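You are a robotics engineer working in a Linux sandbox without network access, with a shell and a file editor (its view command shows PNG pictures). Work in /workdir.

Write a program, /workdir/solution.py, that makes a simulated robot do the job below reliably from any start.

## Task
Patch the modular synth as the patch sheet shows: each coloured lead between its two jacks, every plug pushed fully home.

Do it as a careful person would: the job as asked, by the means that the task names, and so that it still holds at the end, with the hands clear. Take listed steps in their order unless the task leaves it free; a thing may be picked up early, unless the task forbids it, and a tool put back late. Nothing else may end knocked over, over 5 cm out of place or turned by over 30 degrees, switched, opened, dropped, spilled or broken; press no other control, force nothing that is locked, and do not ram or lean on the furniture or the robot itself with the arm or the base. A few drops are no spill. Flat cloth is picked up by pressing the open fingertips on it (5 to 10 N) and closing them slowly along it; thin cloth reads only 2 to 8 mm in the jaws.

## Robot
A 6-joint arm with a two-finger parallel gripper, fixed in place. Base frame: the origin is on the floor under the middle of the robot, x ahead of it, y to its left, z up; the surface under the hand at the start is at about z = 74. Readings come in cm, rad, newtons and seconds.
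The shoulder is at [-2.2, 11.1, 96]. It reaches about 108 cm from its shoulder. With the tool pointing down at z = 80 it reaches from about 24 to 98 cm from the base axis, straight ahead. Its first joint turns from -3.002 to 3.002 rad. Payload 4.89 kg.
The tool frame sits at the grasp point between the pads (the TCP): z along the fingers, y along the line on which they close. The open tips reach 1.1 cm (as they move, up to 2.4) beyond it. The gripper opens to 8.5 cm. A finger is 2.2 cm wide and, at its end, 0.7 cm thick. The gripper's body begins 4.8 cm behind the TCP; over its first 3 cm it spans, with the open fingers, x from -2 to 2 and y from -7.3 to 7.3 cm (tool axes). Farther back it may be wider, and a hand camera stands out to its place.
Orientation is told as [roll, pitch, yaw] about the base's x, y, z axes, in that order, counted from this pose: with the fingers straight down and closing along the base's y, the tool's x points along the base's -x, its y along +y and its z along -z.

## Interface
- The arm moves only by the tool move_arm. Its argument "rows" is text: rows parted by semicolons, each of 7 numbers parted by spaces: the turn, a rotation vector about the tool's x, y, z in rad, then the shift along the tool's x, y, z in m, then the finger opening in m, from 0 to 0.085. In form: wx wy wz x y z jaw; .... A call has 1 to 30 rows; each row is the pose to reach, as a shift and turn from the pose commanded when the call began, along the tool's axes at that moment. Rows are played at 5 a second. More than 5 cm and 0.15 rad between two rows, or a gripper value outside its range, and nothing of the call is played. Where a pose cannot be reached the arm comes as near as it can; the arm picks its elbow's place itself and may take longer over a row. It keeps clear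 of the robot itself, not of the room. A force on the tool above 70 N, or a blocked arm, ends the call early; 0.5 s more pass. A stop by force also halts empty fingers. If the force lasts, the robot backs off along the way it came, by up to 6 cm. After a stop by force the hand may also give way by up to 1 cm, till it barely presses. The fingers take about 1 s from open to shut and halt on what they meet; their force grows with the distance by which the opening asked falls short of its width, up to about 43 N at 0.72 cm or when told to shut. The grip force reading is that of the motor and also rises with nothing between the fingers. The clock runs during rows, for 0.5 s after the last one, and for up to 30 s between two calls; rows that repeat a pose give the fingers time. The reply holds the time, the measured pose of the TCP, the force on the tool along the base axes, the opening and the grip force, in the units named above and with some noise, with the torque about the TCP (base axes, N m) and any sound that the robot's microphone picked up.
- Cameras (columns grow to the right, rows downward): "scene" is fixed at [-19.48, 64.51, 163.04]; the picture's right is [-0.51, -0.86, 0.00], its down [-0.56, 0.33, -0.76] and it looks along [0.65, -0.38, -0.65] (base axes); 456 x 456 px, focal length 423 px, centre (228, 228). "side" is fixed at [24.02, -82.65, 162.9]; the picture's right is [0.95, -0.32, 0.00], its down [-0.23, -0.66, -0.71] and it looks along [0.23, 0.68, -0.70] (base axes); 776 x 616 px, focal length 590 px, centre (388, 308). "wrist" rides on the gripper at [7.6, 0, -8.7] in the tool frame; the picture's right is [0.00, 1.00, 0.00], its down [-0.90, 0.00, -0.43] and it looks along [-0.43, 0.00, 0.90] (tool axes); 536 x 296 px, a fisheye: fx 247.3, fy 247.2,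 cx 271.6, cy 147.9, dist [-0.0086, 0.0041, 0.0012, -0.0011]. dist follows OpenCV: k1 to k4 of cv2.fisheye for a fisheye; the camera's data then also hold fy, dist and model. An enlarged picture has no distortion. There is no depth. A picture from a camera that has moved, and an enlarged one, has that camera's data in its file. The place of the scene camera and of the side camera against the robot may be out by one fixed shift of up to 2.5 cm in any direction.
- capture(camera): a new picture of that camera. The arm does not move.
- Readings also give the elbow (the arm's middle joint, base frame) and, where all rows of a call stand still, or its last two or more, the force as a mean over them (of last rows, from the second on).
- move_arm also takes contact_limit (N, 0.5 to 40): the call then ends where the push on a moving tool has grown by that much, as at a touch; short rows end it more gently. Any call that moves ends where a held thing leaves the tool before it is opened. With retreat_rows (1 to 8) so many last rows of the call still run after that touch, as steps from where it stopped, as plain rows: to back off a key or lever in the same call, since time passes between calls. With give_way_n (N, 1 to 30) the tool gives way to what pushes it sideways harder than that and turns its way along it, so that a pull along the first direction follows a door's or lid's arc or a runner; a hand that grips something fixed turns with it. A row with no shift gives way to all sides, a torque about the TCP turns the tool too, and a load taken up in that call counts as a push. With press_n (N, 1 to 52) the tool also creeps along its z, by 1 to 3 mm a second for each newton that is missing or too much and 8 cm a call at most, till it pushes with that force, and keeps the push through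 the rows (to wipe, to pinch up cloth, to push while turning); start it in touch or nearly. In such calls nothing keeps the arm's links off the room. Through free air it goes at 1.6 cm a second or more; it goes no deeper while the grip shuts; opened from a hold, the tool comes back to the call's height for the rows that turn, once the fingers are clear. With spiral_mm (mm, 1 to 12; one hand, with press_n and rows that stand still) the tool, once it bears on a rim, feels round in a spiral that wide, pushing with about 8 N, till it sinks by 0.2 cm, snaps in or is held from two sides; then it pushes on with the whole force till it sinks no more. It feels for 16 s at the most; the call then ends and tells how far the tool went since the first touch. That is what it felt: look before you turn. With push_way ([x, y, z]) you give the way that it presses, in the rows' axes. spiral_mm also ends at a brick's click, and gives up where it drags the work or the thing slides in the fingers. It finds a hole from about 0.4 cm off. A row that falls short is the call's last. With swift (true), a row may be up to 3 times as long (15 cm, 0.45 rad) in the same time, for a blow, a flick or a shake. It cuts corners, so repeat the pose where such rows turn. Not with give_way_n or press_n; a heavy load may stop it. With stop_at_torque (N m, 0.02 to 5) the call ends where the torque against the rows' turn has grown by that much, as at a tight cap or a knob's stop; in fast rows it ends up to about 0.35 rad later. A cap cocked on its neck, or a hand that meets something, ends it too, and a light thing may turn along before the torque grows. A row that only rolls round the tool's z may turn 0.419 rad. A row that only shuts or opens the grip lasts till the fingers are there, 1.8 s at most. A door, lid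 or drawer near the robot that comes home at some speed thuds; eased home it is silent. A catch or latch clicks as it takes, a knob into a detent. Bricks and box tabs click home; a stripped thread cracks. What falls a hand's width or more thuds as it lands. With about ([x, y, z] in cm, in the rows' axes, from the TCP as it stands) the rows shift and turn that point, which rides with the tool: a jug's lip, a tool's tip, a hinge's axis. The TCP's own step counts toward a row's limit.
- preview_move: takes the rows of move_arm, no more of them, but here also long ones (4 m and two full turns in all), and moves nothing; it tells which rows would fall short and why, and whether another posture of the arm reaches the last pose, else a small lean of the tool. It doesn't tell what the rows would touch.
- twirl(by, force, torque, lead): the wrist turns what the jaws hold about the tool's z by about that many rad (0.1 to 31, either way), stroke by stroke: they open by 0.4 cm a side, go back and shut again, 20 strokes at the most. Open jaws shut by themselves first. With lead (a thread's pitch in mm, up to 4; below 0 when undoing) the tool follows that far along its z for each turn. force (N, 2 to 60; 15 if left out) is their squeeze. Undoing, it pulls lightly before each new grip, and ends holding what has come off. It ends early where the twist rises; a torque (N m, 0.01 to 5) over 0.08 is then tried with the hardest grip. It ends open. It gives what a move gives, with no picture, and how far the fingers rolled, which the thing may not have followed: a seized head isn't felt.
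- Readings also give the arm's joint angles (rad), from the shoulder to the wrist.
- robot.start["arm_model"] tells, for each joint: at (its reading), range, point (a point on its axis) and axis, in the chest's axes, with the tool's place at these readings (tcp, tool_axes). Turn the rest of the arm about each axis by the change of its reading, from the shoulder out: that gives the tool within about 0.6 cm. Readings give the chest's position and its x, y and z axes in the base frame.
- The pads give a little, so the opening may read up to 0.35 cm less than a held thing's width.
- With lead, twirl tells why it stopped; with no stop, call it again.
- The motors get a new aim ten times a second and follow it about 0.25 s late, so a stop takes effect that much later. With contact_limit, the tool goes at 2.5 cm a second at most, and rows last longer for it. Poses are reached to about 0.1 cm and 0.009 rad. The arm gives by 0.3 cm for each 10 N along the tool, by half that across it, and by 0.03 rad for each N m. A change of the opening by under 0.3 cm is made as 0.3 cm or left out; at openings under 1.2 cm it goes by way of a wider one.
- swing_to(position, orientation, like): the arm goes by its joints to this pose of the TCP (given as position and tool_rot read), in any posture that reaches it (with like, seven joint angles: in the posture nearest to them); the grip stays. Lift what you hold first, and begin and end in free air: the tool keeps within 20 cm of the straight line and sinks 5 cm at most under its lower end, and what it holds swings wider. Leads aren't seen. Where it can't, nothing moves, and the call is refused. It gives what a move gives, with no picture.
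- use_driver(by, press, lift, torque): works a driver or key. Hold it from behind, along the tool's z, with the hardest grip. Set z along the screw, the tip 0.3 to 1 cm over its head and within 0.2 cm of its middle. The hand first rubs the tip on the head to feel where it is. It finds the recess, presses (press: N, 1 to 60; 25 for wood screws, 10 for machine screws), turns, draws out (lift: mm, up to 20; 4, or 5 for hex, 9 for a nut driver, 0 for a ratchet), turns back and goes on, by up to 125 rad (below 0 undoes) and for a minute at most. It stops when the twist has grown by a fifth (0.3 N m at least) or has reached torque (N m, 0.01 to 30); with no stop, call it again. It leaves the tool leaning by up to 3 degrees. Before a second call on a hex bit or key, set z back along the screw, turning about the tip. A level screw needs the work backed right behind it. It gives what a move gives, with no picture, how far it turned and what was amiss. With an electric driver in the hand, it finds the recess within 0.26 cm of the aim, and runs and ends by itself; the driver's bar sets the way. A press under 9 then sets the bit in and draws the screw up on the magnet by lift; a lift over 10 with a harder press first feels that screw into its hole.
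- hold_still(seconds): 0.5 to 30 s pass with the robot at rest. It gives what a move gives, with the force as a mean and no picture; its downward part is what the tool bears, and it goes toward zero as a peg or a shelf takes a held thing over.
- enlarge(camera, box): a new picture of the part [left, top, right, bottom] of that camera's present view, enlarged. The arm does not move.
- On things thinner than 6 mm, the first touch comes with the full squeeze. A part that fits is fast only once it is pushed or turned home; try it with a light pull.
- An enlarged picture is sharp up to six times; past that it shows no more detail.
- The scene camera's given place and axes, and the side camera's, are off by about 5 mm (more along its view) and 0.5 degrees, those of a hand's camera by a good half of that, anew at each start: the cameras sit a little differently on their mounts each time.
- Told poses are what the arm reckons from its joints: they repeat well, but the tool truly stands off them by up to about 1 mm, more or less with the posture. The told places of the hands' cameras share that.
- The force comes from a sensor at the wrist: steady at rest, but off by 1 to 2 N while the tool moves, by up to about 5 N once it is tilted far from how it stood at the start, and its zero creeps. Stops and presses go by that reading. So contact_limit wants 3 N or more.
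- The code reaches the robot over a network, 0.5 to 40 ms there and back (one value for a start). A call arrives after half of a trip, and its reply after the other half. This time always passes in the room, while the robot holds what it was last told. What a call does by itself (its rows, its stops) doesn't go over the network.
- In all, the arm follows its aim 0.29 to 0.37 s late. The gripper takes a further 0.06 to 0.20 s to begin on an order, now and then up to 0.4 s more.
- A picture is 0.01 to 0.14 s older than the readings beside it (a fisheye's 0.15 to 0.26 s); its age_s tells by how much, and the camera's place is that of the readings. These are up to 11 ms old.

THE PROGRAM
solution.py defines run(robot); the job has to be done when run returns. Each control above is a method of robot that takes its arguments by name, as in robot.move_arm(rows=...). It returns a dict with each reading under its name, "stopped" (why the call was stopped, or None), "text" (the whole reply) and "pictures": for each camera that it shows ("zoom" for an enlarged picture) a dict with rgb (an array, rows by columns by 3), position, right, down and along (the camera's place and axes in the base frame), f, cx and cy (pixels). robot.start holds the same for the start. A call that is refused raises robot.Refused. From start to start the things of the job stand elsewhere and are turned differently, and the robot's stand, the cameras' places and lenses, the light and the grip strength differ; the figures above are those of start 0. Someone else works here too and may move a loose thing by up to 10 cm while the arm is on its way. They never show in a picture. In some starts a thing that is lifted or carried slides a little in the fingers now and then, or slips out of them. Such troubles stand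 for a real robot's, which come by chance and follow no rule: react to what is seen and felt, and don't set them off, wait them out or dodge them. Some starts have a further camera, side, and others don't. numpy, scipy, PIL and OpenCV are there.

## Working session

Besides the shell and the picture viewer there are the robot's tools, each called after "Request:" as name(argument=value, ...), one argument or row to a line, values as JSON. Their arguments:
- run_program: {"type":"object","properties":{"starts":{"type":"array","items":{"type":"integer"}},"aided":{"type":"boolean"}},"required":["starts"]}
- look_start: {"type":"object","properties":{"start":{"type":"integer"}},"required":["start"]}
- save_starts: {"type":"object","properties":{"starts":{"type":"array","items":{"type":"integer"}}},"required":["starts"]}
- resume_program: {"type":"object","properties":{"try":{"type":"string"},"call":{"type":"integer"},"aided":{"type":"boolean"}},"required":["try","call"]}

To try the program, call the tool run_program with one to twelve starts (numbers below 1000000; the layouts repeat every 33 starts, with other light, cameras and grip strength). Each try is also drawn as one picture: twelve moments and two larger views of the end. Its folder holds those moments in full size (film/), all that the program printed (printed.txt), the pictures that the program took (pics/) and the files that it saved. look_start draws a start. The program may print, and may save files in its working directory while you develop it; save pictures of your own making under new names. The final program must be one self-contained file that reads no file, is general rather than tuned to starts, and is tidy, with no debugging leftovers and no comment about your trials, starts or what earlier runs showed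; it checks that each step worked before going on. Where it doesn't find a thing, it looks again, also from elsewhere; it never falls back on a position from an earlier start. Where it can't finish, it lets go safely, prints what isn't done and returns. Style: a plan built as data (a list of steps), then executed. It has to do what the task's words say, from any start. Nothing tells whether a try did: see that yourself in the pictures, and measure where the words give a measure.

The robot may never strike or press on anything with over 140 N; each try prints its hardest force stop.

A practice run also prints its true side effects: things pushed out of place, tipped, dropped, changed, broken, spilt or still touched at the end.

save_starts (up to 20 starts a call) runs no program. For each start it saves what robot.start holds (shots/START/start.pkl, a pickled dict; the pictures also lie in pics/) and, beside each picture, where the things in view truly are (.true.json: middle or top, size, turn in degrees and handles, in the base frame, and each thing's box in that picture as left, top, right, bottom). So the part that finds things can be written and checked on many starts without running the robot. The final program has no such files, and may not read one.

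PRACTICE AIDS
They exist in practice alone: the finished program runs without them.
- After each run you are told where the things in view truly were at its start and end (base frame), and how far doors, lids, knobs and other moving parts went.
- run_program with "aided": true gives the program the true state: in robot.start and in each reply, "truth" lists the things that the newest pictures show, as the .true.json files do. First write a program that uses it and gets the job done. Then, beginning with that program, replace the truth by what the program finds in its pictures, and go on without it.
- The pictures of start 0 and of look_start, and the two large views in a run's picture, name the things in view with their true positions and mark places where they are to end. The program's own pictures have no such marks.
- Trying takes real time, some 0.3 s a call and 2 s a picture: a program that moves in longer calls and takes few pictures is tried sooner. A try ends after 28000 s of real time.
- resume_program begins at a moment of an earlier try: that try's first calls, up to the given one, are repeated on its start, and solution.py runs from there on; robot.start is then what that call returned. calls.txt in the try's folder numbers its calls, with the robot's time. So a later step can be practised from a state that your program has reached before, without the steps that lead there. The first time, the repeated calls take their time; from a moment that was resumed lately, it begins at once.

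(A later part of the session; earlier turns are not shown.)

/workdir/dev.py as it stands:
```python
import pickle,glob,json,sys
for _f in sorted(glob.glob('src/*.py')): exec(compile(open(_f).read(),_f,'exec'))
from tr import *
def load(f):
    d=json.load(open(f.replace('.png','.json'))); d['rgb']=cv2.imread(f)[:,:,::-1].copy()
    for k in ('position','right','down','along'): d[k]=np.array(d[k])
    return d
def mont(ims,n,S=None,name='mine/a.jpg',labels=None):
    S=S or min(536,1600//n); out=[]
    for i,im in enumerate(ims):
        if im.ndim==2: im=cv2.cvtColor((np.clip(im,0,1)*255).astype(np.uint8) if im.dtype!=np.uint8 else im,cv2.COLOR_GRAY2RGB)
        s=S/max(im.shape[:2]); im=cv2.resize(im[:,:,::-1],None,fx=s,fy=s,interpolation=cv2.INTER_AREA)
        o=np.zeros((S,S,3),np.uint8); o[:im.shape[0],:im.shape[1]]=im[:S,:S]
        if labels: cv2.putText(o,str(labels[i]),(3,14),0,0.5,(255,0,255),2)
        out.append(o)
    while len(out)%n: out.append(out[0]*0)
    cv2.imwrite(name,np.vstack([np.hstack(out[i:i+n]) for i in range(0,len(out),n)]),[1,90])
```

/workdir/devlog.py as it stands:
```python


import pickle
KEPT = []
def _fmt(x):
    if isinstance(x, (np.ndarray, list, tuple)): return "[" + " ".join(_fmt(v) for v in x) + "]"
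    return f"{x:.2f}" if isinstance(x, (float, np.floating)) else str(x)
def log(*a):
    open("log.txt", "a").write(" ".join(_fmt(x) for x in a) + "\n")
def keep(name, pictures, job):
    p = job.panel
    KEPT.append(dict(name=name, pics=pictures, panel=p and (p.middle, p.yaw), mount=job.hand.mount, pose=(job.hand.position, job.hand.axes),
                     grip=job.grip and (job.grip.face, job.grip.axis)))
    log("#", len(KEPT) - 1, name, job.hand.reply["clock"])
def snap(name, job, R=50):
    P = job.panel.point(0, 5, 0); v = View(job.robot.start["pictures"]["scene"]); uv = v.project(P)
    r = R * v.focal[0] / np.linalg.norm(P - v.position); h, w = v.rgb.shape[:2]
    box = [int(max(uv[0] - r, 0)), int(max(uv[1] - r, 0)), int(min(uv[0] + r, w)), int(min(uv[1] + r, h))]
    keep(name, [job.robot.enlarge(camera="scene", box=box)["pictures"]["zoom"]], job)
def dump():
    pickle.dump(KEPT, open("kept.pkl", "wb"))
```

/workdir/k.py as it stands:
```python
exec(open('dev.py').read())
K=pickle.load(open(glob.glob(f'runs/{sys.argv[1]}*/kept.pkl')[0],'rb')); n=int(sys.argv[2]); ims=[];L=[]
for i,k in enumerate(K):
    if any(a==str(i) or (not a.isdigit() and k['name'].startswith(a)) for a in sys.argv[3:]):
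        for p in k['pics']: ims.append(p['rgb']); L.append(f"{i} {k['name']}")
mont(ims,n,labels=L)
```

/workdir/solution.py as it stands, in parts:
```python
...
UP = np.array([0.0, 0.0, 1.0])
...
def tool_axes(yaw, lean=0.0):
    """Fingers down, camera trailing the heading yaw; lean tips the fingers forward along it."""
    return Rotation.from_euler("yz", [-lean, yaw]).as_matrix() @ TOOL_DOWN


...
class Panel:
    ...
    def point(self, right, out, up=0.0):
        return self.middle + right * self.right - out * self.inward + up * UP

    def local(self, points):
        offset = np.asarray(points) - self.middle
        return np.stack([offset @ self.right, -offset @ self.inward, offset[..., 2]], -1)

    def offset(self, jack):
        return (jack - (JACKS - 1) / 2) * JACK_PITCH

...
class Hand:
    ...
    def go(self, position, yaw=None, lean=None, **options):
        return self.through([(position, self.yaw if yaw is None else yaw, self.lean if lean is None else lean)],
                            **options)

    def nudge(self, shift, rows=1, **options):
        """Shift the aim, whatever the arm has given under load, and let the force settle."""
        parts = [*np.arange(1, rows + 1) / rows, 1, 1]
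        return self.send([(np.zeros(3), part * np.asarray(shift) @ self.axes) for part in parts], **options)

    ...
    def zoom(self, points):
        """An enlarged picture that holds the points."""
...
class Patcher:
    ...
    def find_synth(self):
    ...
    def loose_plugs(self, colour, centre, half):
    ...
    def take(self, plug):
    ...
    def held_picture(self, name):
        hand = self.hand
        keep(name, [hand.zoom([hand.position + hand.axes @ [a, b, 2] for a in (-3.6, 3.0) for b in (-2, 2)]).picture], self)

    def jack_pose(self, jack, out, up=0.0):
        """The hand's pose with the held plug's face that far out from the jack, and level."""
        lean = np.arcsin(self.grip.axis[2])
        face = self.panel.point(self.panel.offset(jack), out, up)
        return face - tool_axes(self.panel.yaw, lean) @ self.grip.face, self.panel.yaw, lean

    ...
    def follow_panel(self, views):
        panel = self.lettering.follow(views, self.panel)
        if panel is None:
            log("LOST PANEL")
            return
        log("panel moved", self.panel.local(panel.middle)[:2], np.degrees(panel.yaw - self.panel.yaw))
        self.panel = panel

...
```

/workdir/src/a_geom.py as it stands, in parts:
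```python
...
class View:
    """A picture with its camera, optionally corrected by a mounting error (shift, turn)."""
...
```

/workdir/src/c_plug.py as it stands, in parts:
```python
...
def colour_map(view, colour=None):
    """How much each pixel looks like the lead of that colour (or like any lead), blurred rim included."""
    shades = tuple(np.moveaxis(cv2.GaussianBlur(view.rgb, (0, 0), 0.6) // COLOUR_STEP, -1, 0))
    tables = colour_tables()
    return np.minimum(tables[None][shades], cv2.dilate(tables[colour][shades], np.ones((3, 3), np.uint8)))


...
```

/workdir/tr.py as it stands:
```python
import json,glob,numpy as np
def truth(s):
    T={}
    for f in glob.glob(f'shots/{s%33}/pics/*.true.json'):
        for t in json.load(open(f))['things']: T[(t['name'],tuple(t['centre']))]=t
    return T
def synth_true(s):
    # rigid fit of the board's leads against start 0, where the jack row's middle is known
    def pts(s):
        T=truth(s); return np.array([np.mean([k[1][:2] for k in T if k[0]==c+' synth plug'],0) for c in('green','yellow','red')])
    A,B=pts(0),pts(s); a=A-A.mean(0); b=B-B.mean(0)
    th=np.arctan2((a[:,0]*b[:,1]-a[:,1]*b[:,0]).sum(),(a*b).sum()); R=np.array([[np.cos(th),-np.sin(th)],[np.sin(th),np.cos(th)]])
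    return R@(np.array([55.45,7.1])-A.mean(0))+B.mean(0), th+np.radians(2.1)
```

```bash
cd /workdir; grep -v '^#' runs/012_start2/log.txt | cut -c1-330; python3 k.py 012 4 hang one end
```

```text
panel [55.92 6.94 84.71] -0.02 0.01
pink 0.58 [[[38.74 14.33 -9.44] [-89.99 0.06]] [[38.74 10.12 -9.47] [-90.06 0.22]]]
take True [0.05 -0.06 0.03]
width 0.95 [-1.50 -0.00 2.14] [-1.00 -0.00 -0.00]
panel moved [0.06 0.00] 0.01
push 1.69:0,0.0,0 1.34:-0,-0.0,0 1.10:-1,2.0,-0 0.83:-2,2.2,-3 0.55:-2,2.7,-2 0.46:-2,4.3,1 0.43:-1,5.0,-1 0.38:-1,6.4,1 0.37:1,7.0,-1 0.30:0,8.9,1 0.28:0,9.6,-1 0.22:-1,11.6,2 0.19:-1,12.4,-0 0.19:-1,12.3,-0 0.07:1,12.8,-1
panel moved [-0.00 -0.03] 0.13
CHECK pink 15 [-0.04 0.24 0.04] 1.00
pink 0.65 [[[43.45 10.36 -9.33] [-74.86 0.11]]]
take False [0.01 0.02 -0.05]
width 0.95 [-1.61 0.00 1.97] [-1.00 -0.00 0.00]
panel moved [-0.03 -0.04] -0.19
push 1.61:0,0.0,0 1.42:0,0.2,0 1.15:-1,2.3,-0 0.90:-2,3.7,1 0.62:-2,4.9,0 0.55:-1,5.3,0 0.50:-0,6.7,0 0.44:-1,8.4,0 0.42:-1,9.8,-1 0.41:-1,10.6,1 0.35:-2,12.7,1 0.33:0,13.8,-1 0.25:0,15.7,2 0.14:1,14.0,-0 0.13:1,13.6,-0 0.02:1,14.3,0
panel moved [0.04 -0.12] 0.46
CHECK pink 14 [-0.03 0.39 0.06] 1.00
purple 0.97 [[[-38.91 9.98 -9.33] [89.68 0.97]] [[-38.93 14.18 -9.32] [89.66 1.30]]]
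take True [0.04 0.06 -0.05]
width 0.95 [-1.59 0.00 2.08] [-1.00 0.00 0.01]
panel moved [0.02 0.00] -0.04
push 1.66:0,0.0,0 1.33:-0,0.0,0 1.01:-2,1.4,1 0.85:-2,3.8,1 0.59:-2,4.5,2 0.55:0,5.0,-1 0.49:-1,6.7,-1 0.45:-1,8.4,2 0.45:-1,8.9,-0 0.39:-2,10.5,-0 0.35:0,12.6,-0 0.35:0,12.6,-0 0.27:-0,15.2,0 0.25:-0,16.4,0 0.08:-0,13.6,-0
panel moved [0.01 -0.06] 0.12
CHECK purple 13 [-0.04 0.24 0.13] 1.00
purple 0.98 [[[32.95 8.43 -9.27] [-63.60 0.42]]]
take True [0.01 0.04 -0.13]
width 0.95 [-1.56 -0.00 2.00] [-1.00 0.00 -0.00]
panel moved [0.01 -0.01] -0.03
push 1.77:0,0.0,0 1.43:-0,-0.0,-0 1.13:-1,1.7,-0 0.88:-2,3.4,1 0.56:-2,4.4,1 0.56:-2,4.6,1 0.49:-0,5.7,0 0.46:-1,7.4,1 0.44:-1,8.0,1 0.37:-2,9.5,2 0.34:1,10.7,-0 0.30:0,12.5,0 0.30:0,12.4,0 0.14:0,10.3,-1 0.00:0,10.6,-1 -0.05:1,10.7,-1 -0.14:0,13.3,1
panel moved [-0.04 -0.05] 0.04
CHECK purple 11 [-0.03 -0.04 0.05] 1.00
red 0.86 [[[-7.43 10.22 -9.27] [89.16 0.72]] [[-7.48 14.42 -9.30] [88.87 -0.67]]]
take True [0.08 -0.05 -0.09]
width 0.95 [-1.55 -0.00 1.99] [-1.00 0.00 0.00]
panel moved [-0.02 0.02] 0.00
push 1.68:0,0.0,0 1.38:-0,-0.3,-0 1.06:-2,1.0,-1 0.87:-3,2.8,1 0.58:-1,3.9,1 0.54:-2,4.7,1 0.50:0,5.5,-1 0.45:-0,7.7,1 0.43:-0,8.6,-0 0.43:-0,8.7,-0 0.31:-1,10.8,2 0.29:-1,11.7,-0 0.29:1,12.4,-0 0.16:1,11.9,-0 0.15:0,11.9,-0 -0.01:1,11.9,0
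panel moved [0.02 -0.06] 0.02
CHECK red 5 [-0.03 0.07 0.02] 0.98
red 0.89 [[[-25.84 9.72 -9.27] [75.14 -0.22]]]
take True [0.00 -0.02 -0.11]
width 0.95 [-1.56 0.00 1.98] [-1.00 0.00 -0.00]
panel moved [0.00 0.02] -0.05
push 1.72:0,0.0,0 1.40:0,-0.1,-0 1.13:-2,1.4,1 0.86:-2,2.4,1 0.57:-1,3.5,1 0.52:-1,4.9,1 0.49:1,5.6,-2 0.45:1,6.5,1 0.38:1,8.2,1 0.37:1,8.1,1 0.29:0,7.8,-1 0.12:-1,7.7,1 0.12:-1,7.6,1 0.07:0,7.9,-1 -0.05:-0,7.9,-0 -0.05:-0,7.8,-0 -0.06:-0,12.2,3
panel moved [0.03 -0.04] 0.05
CHECK red 7 [-0.05 -0.15 0.07] 0.96
green 0.93 [[[-41.58 -12.24 -9.26] [-0.38 0.48]] [[-37.39 -12.19 -9.29] [-0.42 -0.44]]]
take True [0.00 0.02 -0.11]
width 0.95 [-1.56 -0.00 2.02] [-1.00 0.00 -0.00]
panel moved [-0.04 0.00] -0.03
push 1.69:0,0.0,0 1.35:-0,-0.0,-0 1.09:0,2.1,0 0.88:0,4.8,0 0.62:-0,6.8,1 0.62:1,7.3,-1 0.58:1,9.4,2 0.56:1,9.7,-0 0.51:0,11.8,2 0.49:-0,12.1,0 0.45:-1,13.7,1 0.43:-1,14.5,1 0.29:1,15.0,1 0.28:1,14.6,0 0.19:-1,14.9,-2 0.03:0,14.8,-0
panel moved [-0.02 -0.06] -0.03
CHECK green 2 [0.02 0.03 -0.05] 1.00
green 0.95 [[[-29.13 9.26 -9.31] [58.85 0.26]]]
take True [0.05 0.04 -0.07]
width 0.95 [-1.60 0.00 2.02] [-1.00 -0.00 0.00]
panel moved [0.00 -0.01] 0.01
push 1.68:0,0.0,0 1.35:0,0.2,-0 1.15:1,1.2,1 0.95:1,6.0,2 0.70:0,5.6,1 0.55:-0,11.4,3 0.54:0,12.1,1 0.48:-0,13.7,1 0.46:-0,14.6,1 0.44:2,15.6,1 0.38:2,17.8,1 0.36:-1,17.6,-1 0.23:1,17.1,-2 0.10:-1,15.4,0
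panel moved [0.07 -0.03] -0.03
CHECK green 8 [-0.02 0.11 0.10] 1.00
yellow 0.44 [[[37.42 -11.56 -9.38] [-0.01 0.13]] [[41.62 -11.55 -9.34] [0.10 0.89]]]
take True [-0.02 0.06 -0.02]
width 0.95 [-1.50 0.00 2.08] [-1.00 0.00 -0.00]
panel moved [-0.08 0.00] -0.01
push 1.66:0,0.0,0 1.40:-0,-0.1,-0 1.09:-1,1.1,-1 0.92:-0,5.3,1 0.64:-1,4.8,1 0.61:0,5.7,-1 0.53:0,8.3,2 0.52:-0,8.6,0 0.47:-1,10.2,0 0.45:-1,11.1,1 0.43:1,12.3,1 0.40:1,14.7,1 0.37:1,15.7,1 0.05:-1,9.8,-3 0.04:-1,13.0,0
panel moved [-0.07 -0.22] -0.48
CHECK yellow 1 [0.03 0.35 -0.12] 1.00
yellow 0.43 []
TROUBLE yellow no yellow plug found
orange 0.93 [[[62.82 -9.60 -10.18] [2.84 0.03]] [[58.64 -9.40 -10.18] [2.78 -0.17]]]
take False [0.01 -0.04 -0.11]
width 0.95 [-1.51 -0.00 1.96] [-1.00 0.00 -0.00]
panel moved [0.07 0.02] -0.04
push 1.65:0,0.0,0 1.37:-0,0.1,0 1.16:-3,2.2,-1 0.94:-2,5.1,0 0.65:-1,4.9,0 0.64:-1,5.2,-1 0.59:-2,7.4,2 0.56:1,8.6,-0 0.52:0,10.7,0 0.50:0,11.8,0 0.49:0,12.3,0 0.42:-0,14.4,0 0.39:-0,15.4,1 0.16:1,13.7,0 0.16:-0,13.3,0 0.04:-1,13.3,1
panel moved [-0.01 -0.03] 0.08
CHECK orange 12 [-0.02 0.11 0.14] 0.95
orange 0.74 [[[30.02 7.09 -9.35] [-61.20 0.95]]]
take True [0.00 0.00 -0.04]
width 0.91 [-1.53 0.00 2.08] [-1.00 -0.00 -0.00]
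panel moved [-0.01 -0.03] -0.05
push 1.66:0,0.0,0 1.38:-0,-0.0,-0 1.10:-1,0.0,-1 0.92:-2,4.1,1 0.67:-1,4.9,1 0.60:1,5.1,-1 0.57:1,6.6,1 0.50:0,8.7,2 0.49:1,9.3,-1 0.44:-0,11.2,-0 0.43:-0,12.0,-0 0.38:-1,14.3,2 0.37:-1,15.1,0 0.35:1,15.8,0 0.29:1,18.0,1 0.28:1,19.3,1 0.06:0,16.1,0
panel moved [0.00 -0.07] 0.05
CHECK orange 9 [-0.02 0.15 -0.00] 0.91
blue 0.95 [[[-56.64 2.22 -10.30] [-6.43 0.23]] [[-60.82 1.75 -10.31] [-6.44 0.37]]]
take True [0.02 0.04 0.01]
width 0.95 [-1.53 -0.00 2.12] [-1.00 0.00 -0.00]
panel moved [-0.05 0.00] 0.01
push 1.70:0,0.0,0 1.38:-0,0.1,0 1.17:-2,2.2,-2 0.90:-0,3.6,-1 0.63:-1,4.2,0 0.55:1,6.2,1 0.54:-2,6.3,-1 0.43:0,8.6,1 0.42:-0,8.7,1 0.40:0,10.1,1 0.38:0,10.5,-1 0.18:-0,8.0,-1 0.05:1,8.0,1 -0.03:0,8.3,-1 -0.03:0,8.2,-1 -0.05:1,11.3,2
panel moved [0.01 -0.04] 0.03
CHECK blue 0 [0.02 -0.02 0.01] 1.00
blue 0.90 [[[-38.56 8.58 -9.34] [67.38 -0.06]]]
take True [0.06 -0.01 -0.07]
width 0.95 [-1.55 -0.00 2.03] [-1.00 -0.00 -0.00]
panel moved [0.02 0.01] -0.05
push 1.78:0,0.0,0 1.47:0,0.3,-1 1.17:-1,1.4,-1 0.97:-0,4.4,0 0.72:-1,5.0,1 0.57:-1,9.3,2 0.52:-1,11.6,2 0.48:-0,12.9,2 0.47:-0,13.1,-0 0.42:-1,14.5,0 0.30:1,14.5,2 0.25:-1,14.5,0 0.18:1,14.7,1 0.09:0,14.8,1
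panel moved [-0.01 -0.05] -0.06
CHECK blue 3 [0.02 0.07 -0.00] 1.00
```

View /workdir/mine/a.jpg

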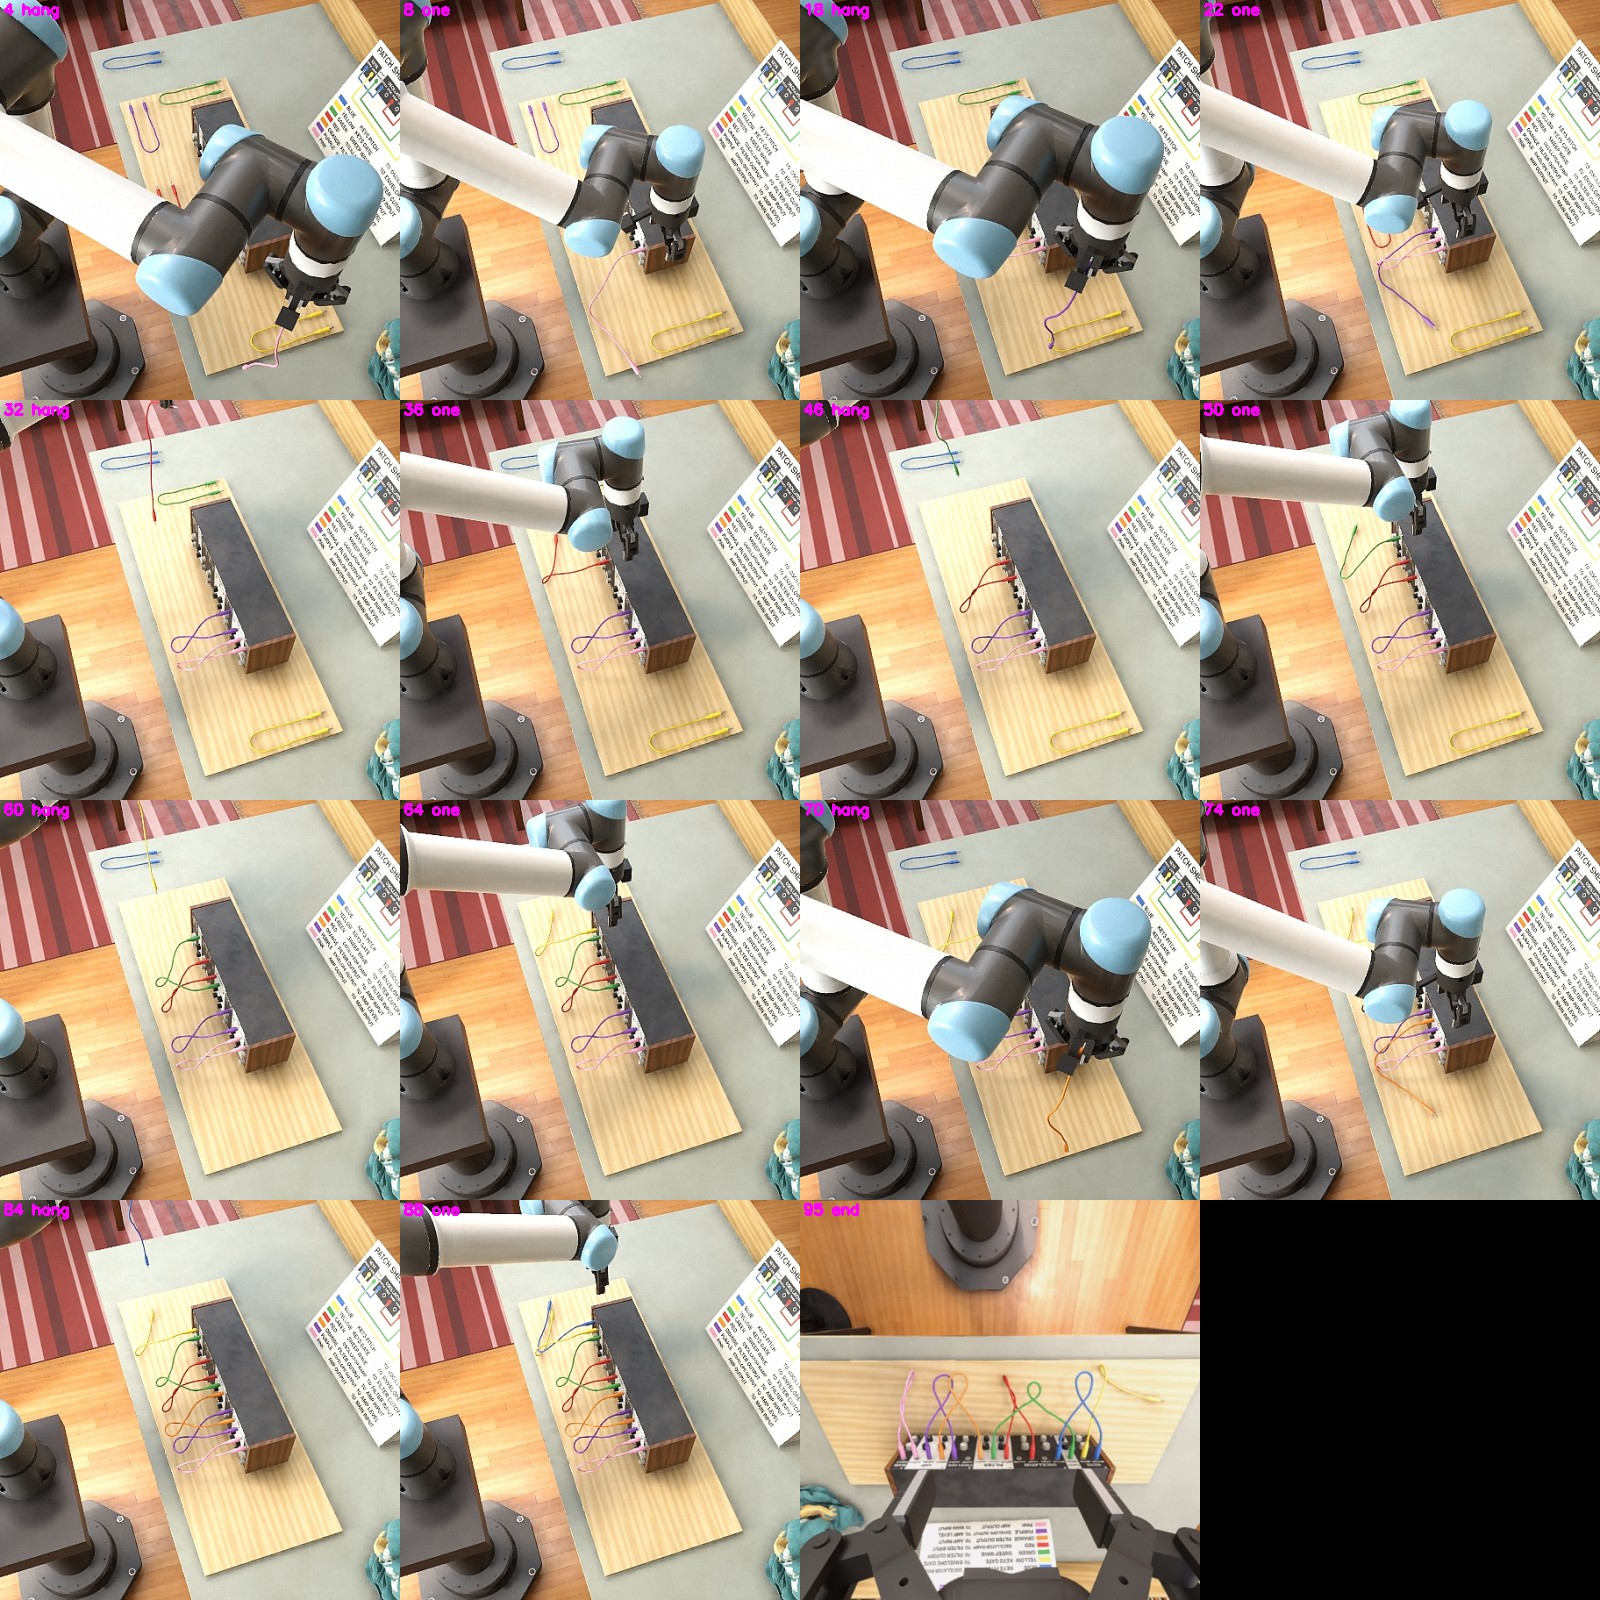

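```bash
cd /workdir; cat > t6.py <<'E'
def probe(job,jack,dp,dy,tag=''):
    hand=job.hand
    hand.go(*job.jack_pose(jack,3.0,7.0))
    right=job.panel.offset(jack)
    job.follow_panel([hand.zoom([job.panel.point(np.clip(right + aside, -22, 22), 0, up) for aside in (-14, 14) for up in (0, 3)])])
    panel=job.panel
    def pose(out):
        lean=np.arcsin(job.grip.axis[2])+np.radians(dp); yaw=panel.yaw+np.radians(dy)
        return panel.point(right,out)-tool_axes(yaw,lean)@job.grip.face,yaw,lean
    hand.go(*pose(2.0),step=1.5); hand.go(*pose(1.7))
    zero=hand.force; t0=np.array(hand.reply['ft_torque']); tr=[]
    for _ in range(30):
        out = panel.local(hand.position + hand.axes @ job.grip.face)[1]
        F=hand.force-zero; aside,push,lift=panel.local(panel.middle+F)
        M=np.array(hand.reply['ft_torque'])-t0-np.cross((panel.point(right,-0.5)-hand.position)/100,F); M=panel.local(panel.middle+M)*100
        if out<1.0: tr.append(f"{out:.2f}:{aside:.0f},{push:.1f},{lift:.0f}|{M[0]:.0f},{M[2]:.0f}")
        if out<0.12 or push>19: break
        hand.nudge(0.008*aside*panel.right+0.014*lift*UP+(0.3 if out>0.6 else 0.15)*panel.inward)
    log('PROBE',jack,dp,dy,' '.join(tr))
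    hand.nudge(-2.6*panel.inward,rows=12)
def run(robot):
    job=Patcher(robot)
    try:
        job.find_synth(); panel=job.panel
        job.take(job.loose_plugs('red',panel.point(-3,8,-9.5),22)[0])
        job.hand.go(job.hand.position+16*UP)
        for j,dp,dy in [(7,0,0),(7,0,0),(7,2,0),(7,-2,0),(7,0,2),(7,0,-2),(8,0,0),(9,0,0),(5,0,0),(3,0,0),(6,0,0),(7,0,0)]: probe(job,j,dp,dy)
        job.held_picture('held')
    finally: dump()
E
cat src/*.py devlog.py t6.py > solution.py
```

```text
(no output)
```

Request:
run_program(
  starts=[2],
)

```text
start 2: the program ran to its end; ended at 269 s after 196 calls; force stops 0; side effects: ms red lead b is still touched; picture: runs/013_start2/film.png
truly, at the start (base frame, cm): blue synth lead middle [44.7, 66.9, 74.2]; blue synth plug middle [55.2, 67.8, 74.5], turned 37.0 degrees; blue synth plug middle [54.7, 63.6, 74.5], turned -6.0 degrees; yellow synth lead middle [58.1, -32.5, 75.1]; yellow synth plug middle [68.3, -30.4, 75.4], turned -44.0 degrees; yellow synth plug middle [68.3, -34.6, 75.4], turned -77.0 degrees; green synth lead middle [58.0, 46.5, 75.1]; green synth plug middle [68.4, 48.6, 75.4], turned 81.0 degrees; green synth plug middle [68.4, 44.4, 75.4], turned -58.0 degrees; red synth lead middle [43.8, 4.0, 75.1]; red synth plug middle [41.7, 14.3, 75.4], turned 162.0 degrees; red synth plug middle [45.9, 14.3, 75.4], turned 167.0 degrees; orange synth lead middle [56.0, -54.2, 74.2]; orange synth plug middle [66.1, -51.6, 74.5], turned -46.0 degrees; orange synth plug middle [66.3, -55.8, 74.5], turned -76.0 degrees; purple synth lead middle [43.8, 35.5, 75.1]
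truly, at the end (base frame, cm): blue synth lead middle [44.7, 66.9, 74.2]; blue synth plug middle [55.2, 67.8, 74.5], turned 37.0 degrees; blue synth plug middle [54.7, 63.6, 74.5], turned -6.0 degrees; yellow synth lead middle [58.1, -32.5, 75.1]; yellow synth plug middle [68.3, -30.4, 75.4], turned -39.0 degrees; yellow synth plug middle [68.3, -34.6, 75.4], turned -50.0 degrees; green synth lead middle [58.0, 46.5, 75.1]; green synth plug middle [68.4, 48.6, 75.4], turned 76.0 degrees; green synth plug middle [68.4, 44.4, 75.4], turned 50.0 degrees; red synth lead middle [41.5, 12.3, 78.0]; red synth plug middle [41.8, 26.5, 75.4], turned -5.0 degrees; red synth plug middle [52.5, 8.3, 84.7], turned -81.0 degrees; orange synth lead middle [56.0, -54.2, 74.2]; orange synth plug middle [66.1, -51.6, 74.5], turned -46.0 degrees; orange synth plug middle [66.3, -55.8, 74.5], turned -76.0 degrees; purple synth lead middle [43.8, 35.5, 75.1]
```

```bash
cd /workdir; grep -E 'PROBE|moved' runs/013_start2/log.txt
```

```text
panel moved [0.00 0.03] 0.04
PROBE 7 0 0 0.87:-2,2.1,-0|14,2 0.66:-1,2.5,-1|1,1 0.37:-1,5.5,1|7,1 0.29:-1,7.5,1|6,1 0.17:-1,7.1,-2|6,1 -0.04:-2,7.8,1|9,1
panel moved [0.01 -0.03] -0.02
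PROBE 7 0 0 0.83:-0,2.4,-1|5,-0 0.58:-1,2.8,-0|5,-2 0.50:-2,4.0,-2|2,-0 0.36:-1,6.6,0|4,-2 0.21:-0,7.7,0|4,-1 0.13:-0,7.8,0|5,-0 -0.02:-0,7.8,-0|5,-0
panel moved [-0.01 -0.01] -0.00
PROBE 7 2 0 0.88:-1,1.5,-2|3,-0 0.60:-3,2.6,-2|5,-1 0.51:-2,3.8,0|9,-1 0.43:0,4.8,-1|4,-1 0.35:-0,7.8,2|11,-1 0.18:-1,7.8,-1|9,-2 0.08:-1,8.8,2|1,-2
panel moved [-0.00 -0.01] -0.00
PROBE 7 -2 0 0.88:-2,2.1,-0|5,-1 0.61:-2,3.0,-0|6,1 0.43:-1,6.6,1|11,-2 0.38:-0,9.2,2|12,-2 0.36:-1,12.0,0|18,-1 0.20:-2,13.0,0|18,-1 -0.02:-2,12.3,0|16,-0
panel moved [0.02 -0.04] 0.03
PROBE 7 0 2 0.87:2,2.2,-3|13,1 0.56:0,4.2,0|9,1 0.51:2,5.4,1|7,-0 0.41:1,7.7,-1|7,-3 0.32:0,10.7,2|9,-6 0.24:0,11.2,-1|10,-8 0.05:-1,11.9,1|14,-7
panel moved [-0.01 0.01] -0.01
PROBE 7 0 -2 0.90:-1,1.9,-2|5,1 0.63:-1,2.8,-3|5,1 0.37:-1,6.4,0|-1,2 0.32:-0,8.6,1|5,4 0.16:-1,9.1,0|3,5 0.08:-0,9.3,-2|3,6
panel moved [0.01 0.00] -0.02
PROBE 8 0 0 0.84:1,2.2,-1|-1,2 0.56:1,2.8,-0|3,1 0.46:-1,4.5,1|5,2 0.34:1,6.4,-1|3,2 0.24:1,7.9,1|7,1 0.16:1,8.0,-1|4,1 -0.05:0,7.8,1|-0,1
panel moved [-0.01 -0.04] 0.01
PROBE 9 0 0 0.87:-2,2.2,1|-2,-1 0.58:-1,2.9,0|5,0 0.46:-2,4.5,1|5,1 0.35:-0,6.8,1|7,-2 0.27:0,7.8,-0|7,-1 0.16:0,7.9,1|7,0 -0.01:-0,7.8,-1|8,1
panel moved [0.02 -0.01] -0.01
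PROBE 5 0 0 0.88:1,2.3,-1|-1,0 0.57:1,2.9,-2|-4,-2 0.48:1,4.6,1|-1,0 0.39:1,6.7,-1|-4,0 0.30:1,7.7,1|-2,1 0.08:0,7.7,-1|-5,0
panel moved [-0.03 0.00] 0.01
PROBE 3 0 0 0.86:0,2.4,-3|4,0 0.57:0,3.4,-1|12,-0 0.45:1,5.7,-1|8,-0 0.36:1,7.2,-0|12,-0 0.24:1,8.3,-0|14,0 0.11:0,8.1,-0|8,-1
panel moved [0.03 -0.02] 0.01
PROBE 6 0 0 0.87:-1,2.1,-3|-4,0 0.57:-1,3.0,-3|-8,-0 0.46:-2,4.5,-1|-7,0 0.32:-1,7.2,-0|-10,0 0.16:-0,7.6,0|-5,0 0.04:-0,7.5,1|-1,1
panel moved [-0.03 -0.02] -0.00
PROBE 7 0 0 0.85:1,2.4,-2|6,-1 0.63:1,2.8,-2|7,1 0.41:-0,6.7,1|1,-1 0.31:1,8.1,1|3,0 0.12:-0,7.9,1|-0,-1 0.02:1,7.9,-2|5,-1
```

```bash
cd /workdir; python3 k.py 012 6 grip held
```

```text
(no output)
```

View /workdir/mine/a.jpg

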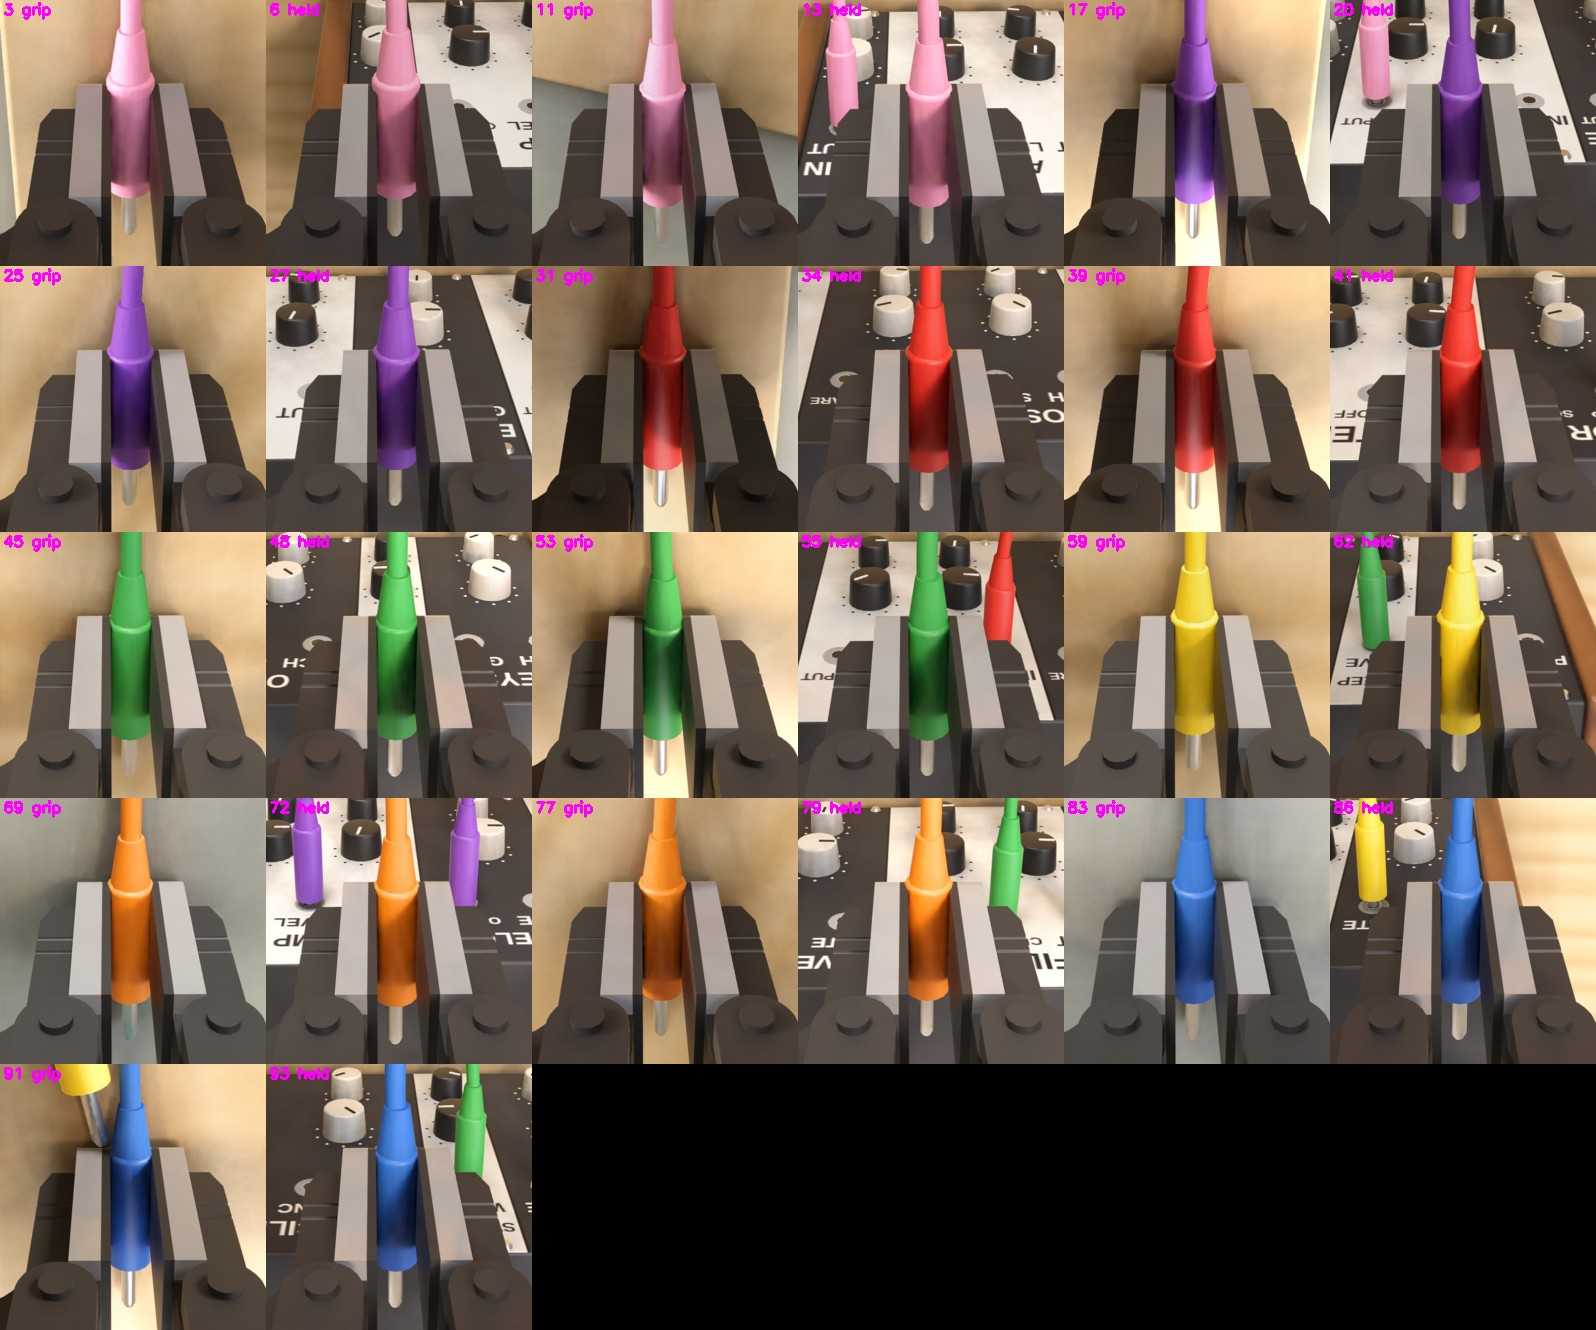

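```bash
cd /workdir; cat > f4.py <<'E'
exec(open('dev.py').read())
K=pickle.load(open('runs/012_start2/kept.pkl','rb')); ims=[]
for i in (57,58,65,66):
    k=K[i]; v=View(k['pics'][0],k['mount']); ims+=[v.rgb,colour_map(v,'yellow')]
for i in (42,35,28,7):
    k=K[i]; v=View(k['pics'][0],k['mount']); ims+=[v.rgb[170:370,170:370]]
mont(ims,4)
print([ (i,K[i]['name']) for i in (57,58,65,66,42,35,28,7)])
E
python3 f4.py
```

```text
[(57, 'wideyellow'), (58, 'nearyellow'), (65, 'wideyellow'), (66, 'nearyellow'), (42, 'check'), (35, 'check'), (28, 'check'), (7, 'check')]
```

View /workdir/mine/a.jpg

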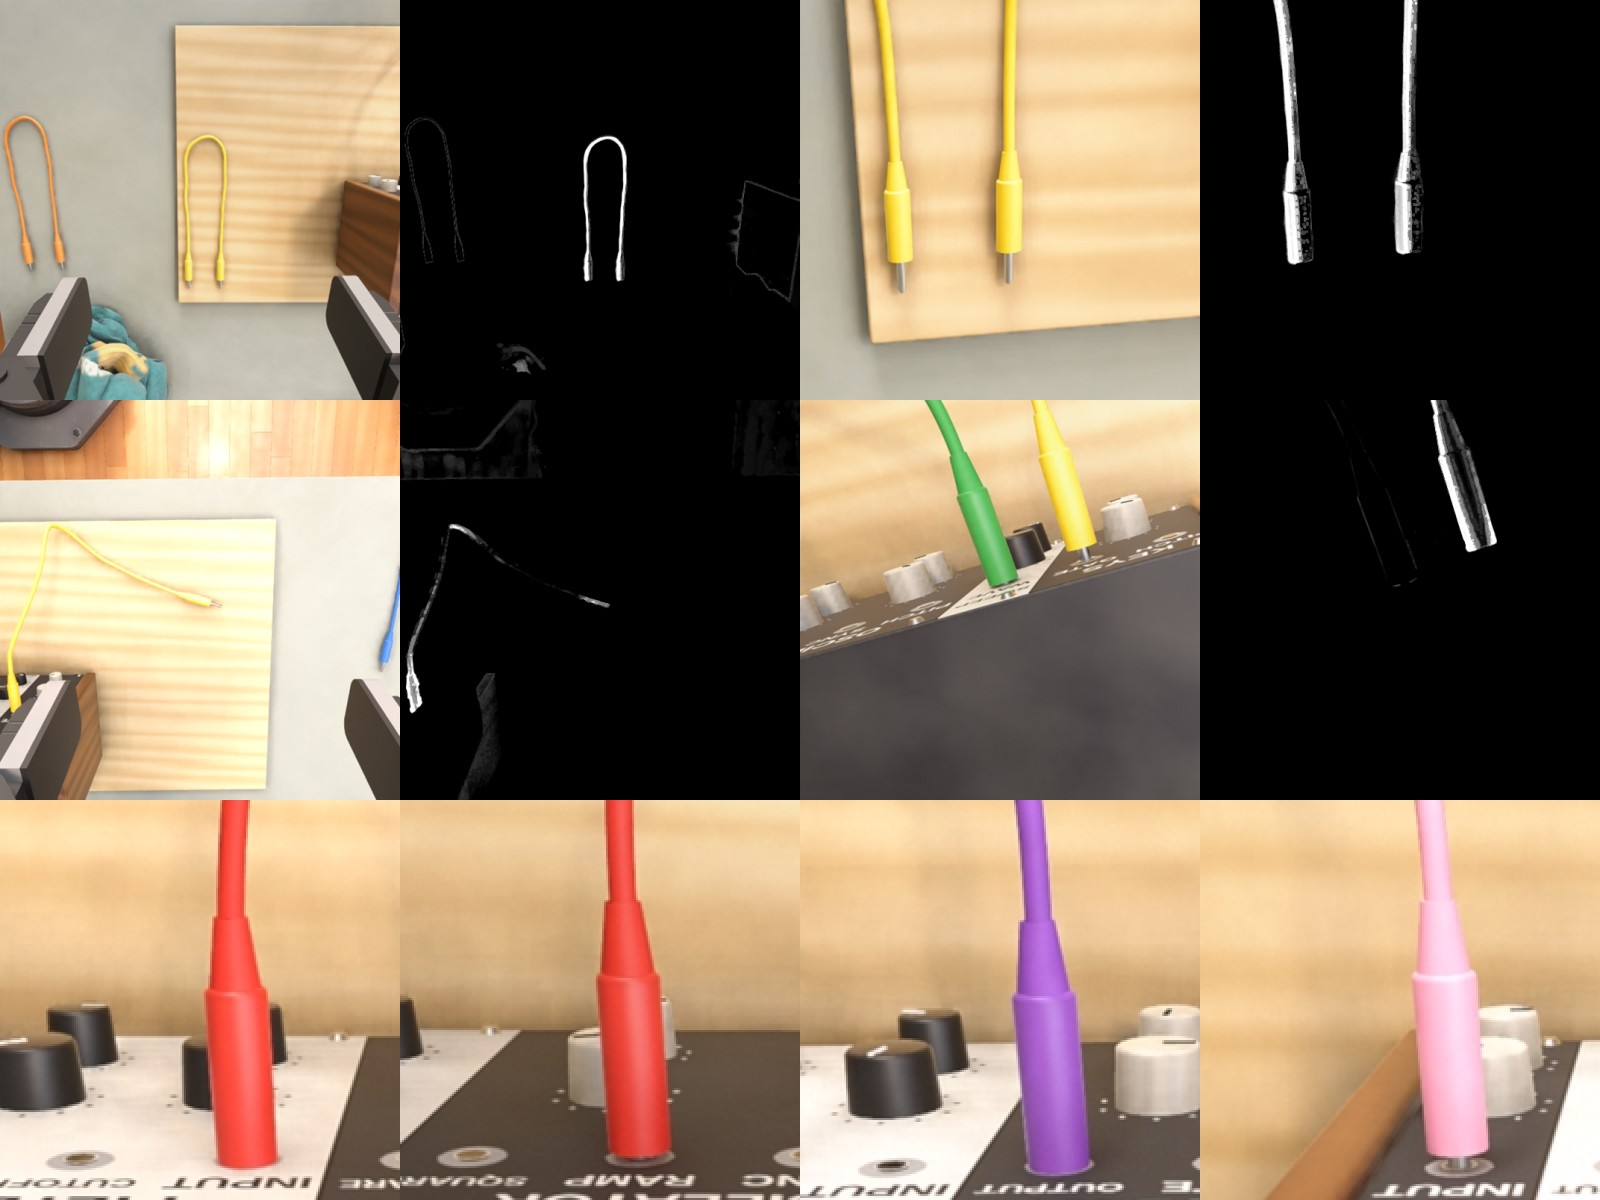

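```bash
cd /workdir; cat > f5.py <<'E'
exec(open('dev.py').read())
ims=[]
for s in [1,6,10,18,25,32]:
    p=pickle.load(open(f'runs/009_start{s}/pics.pkl','rb')); ims.append(p['sheet']['rgb'][::-1,::-1])
mont(ims,3)
E
python3 f5.py; grep -o '"name": "[^"]*"' -h shots/5/pics/*.true.json | sort | uniq -c
```

```text
      3 "name": "blue synth lead"
      6 "name": "blue synth plug"
      3 "name": "green synth lead"
      6 "name": "green synth plug"
      3 "name": "orange synth lead"
      6 "name": "orange synth plug"
      3 "name": "purple synth lead"
      3 "name": "red synth lead"
      6 "name": "red synth plug"
      3 "name": "yellow synth lead"
      6 "name": "yellow synth plug"
```

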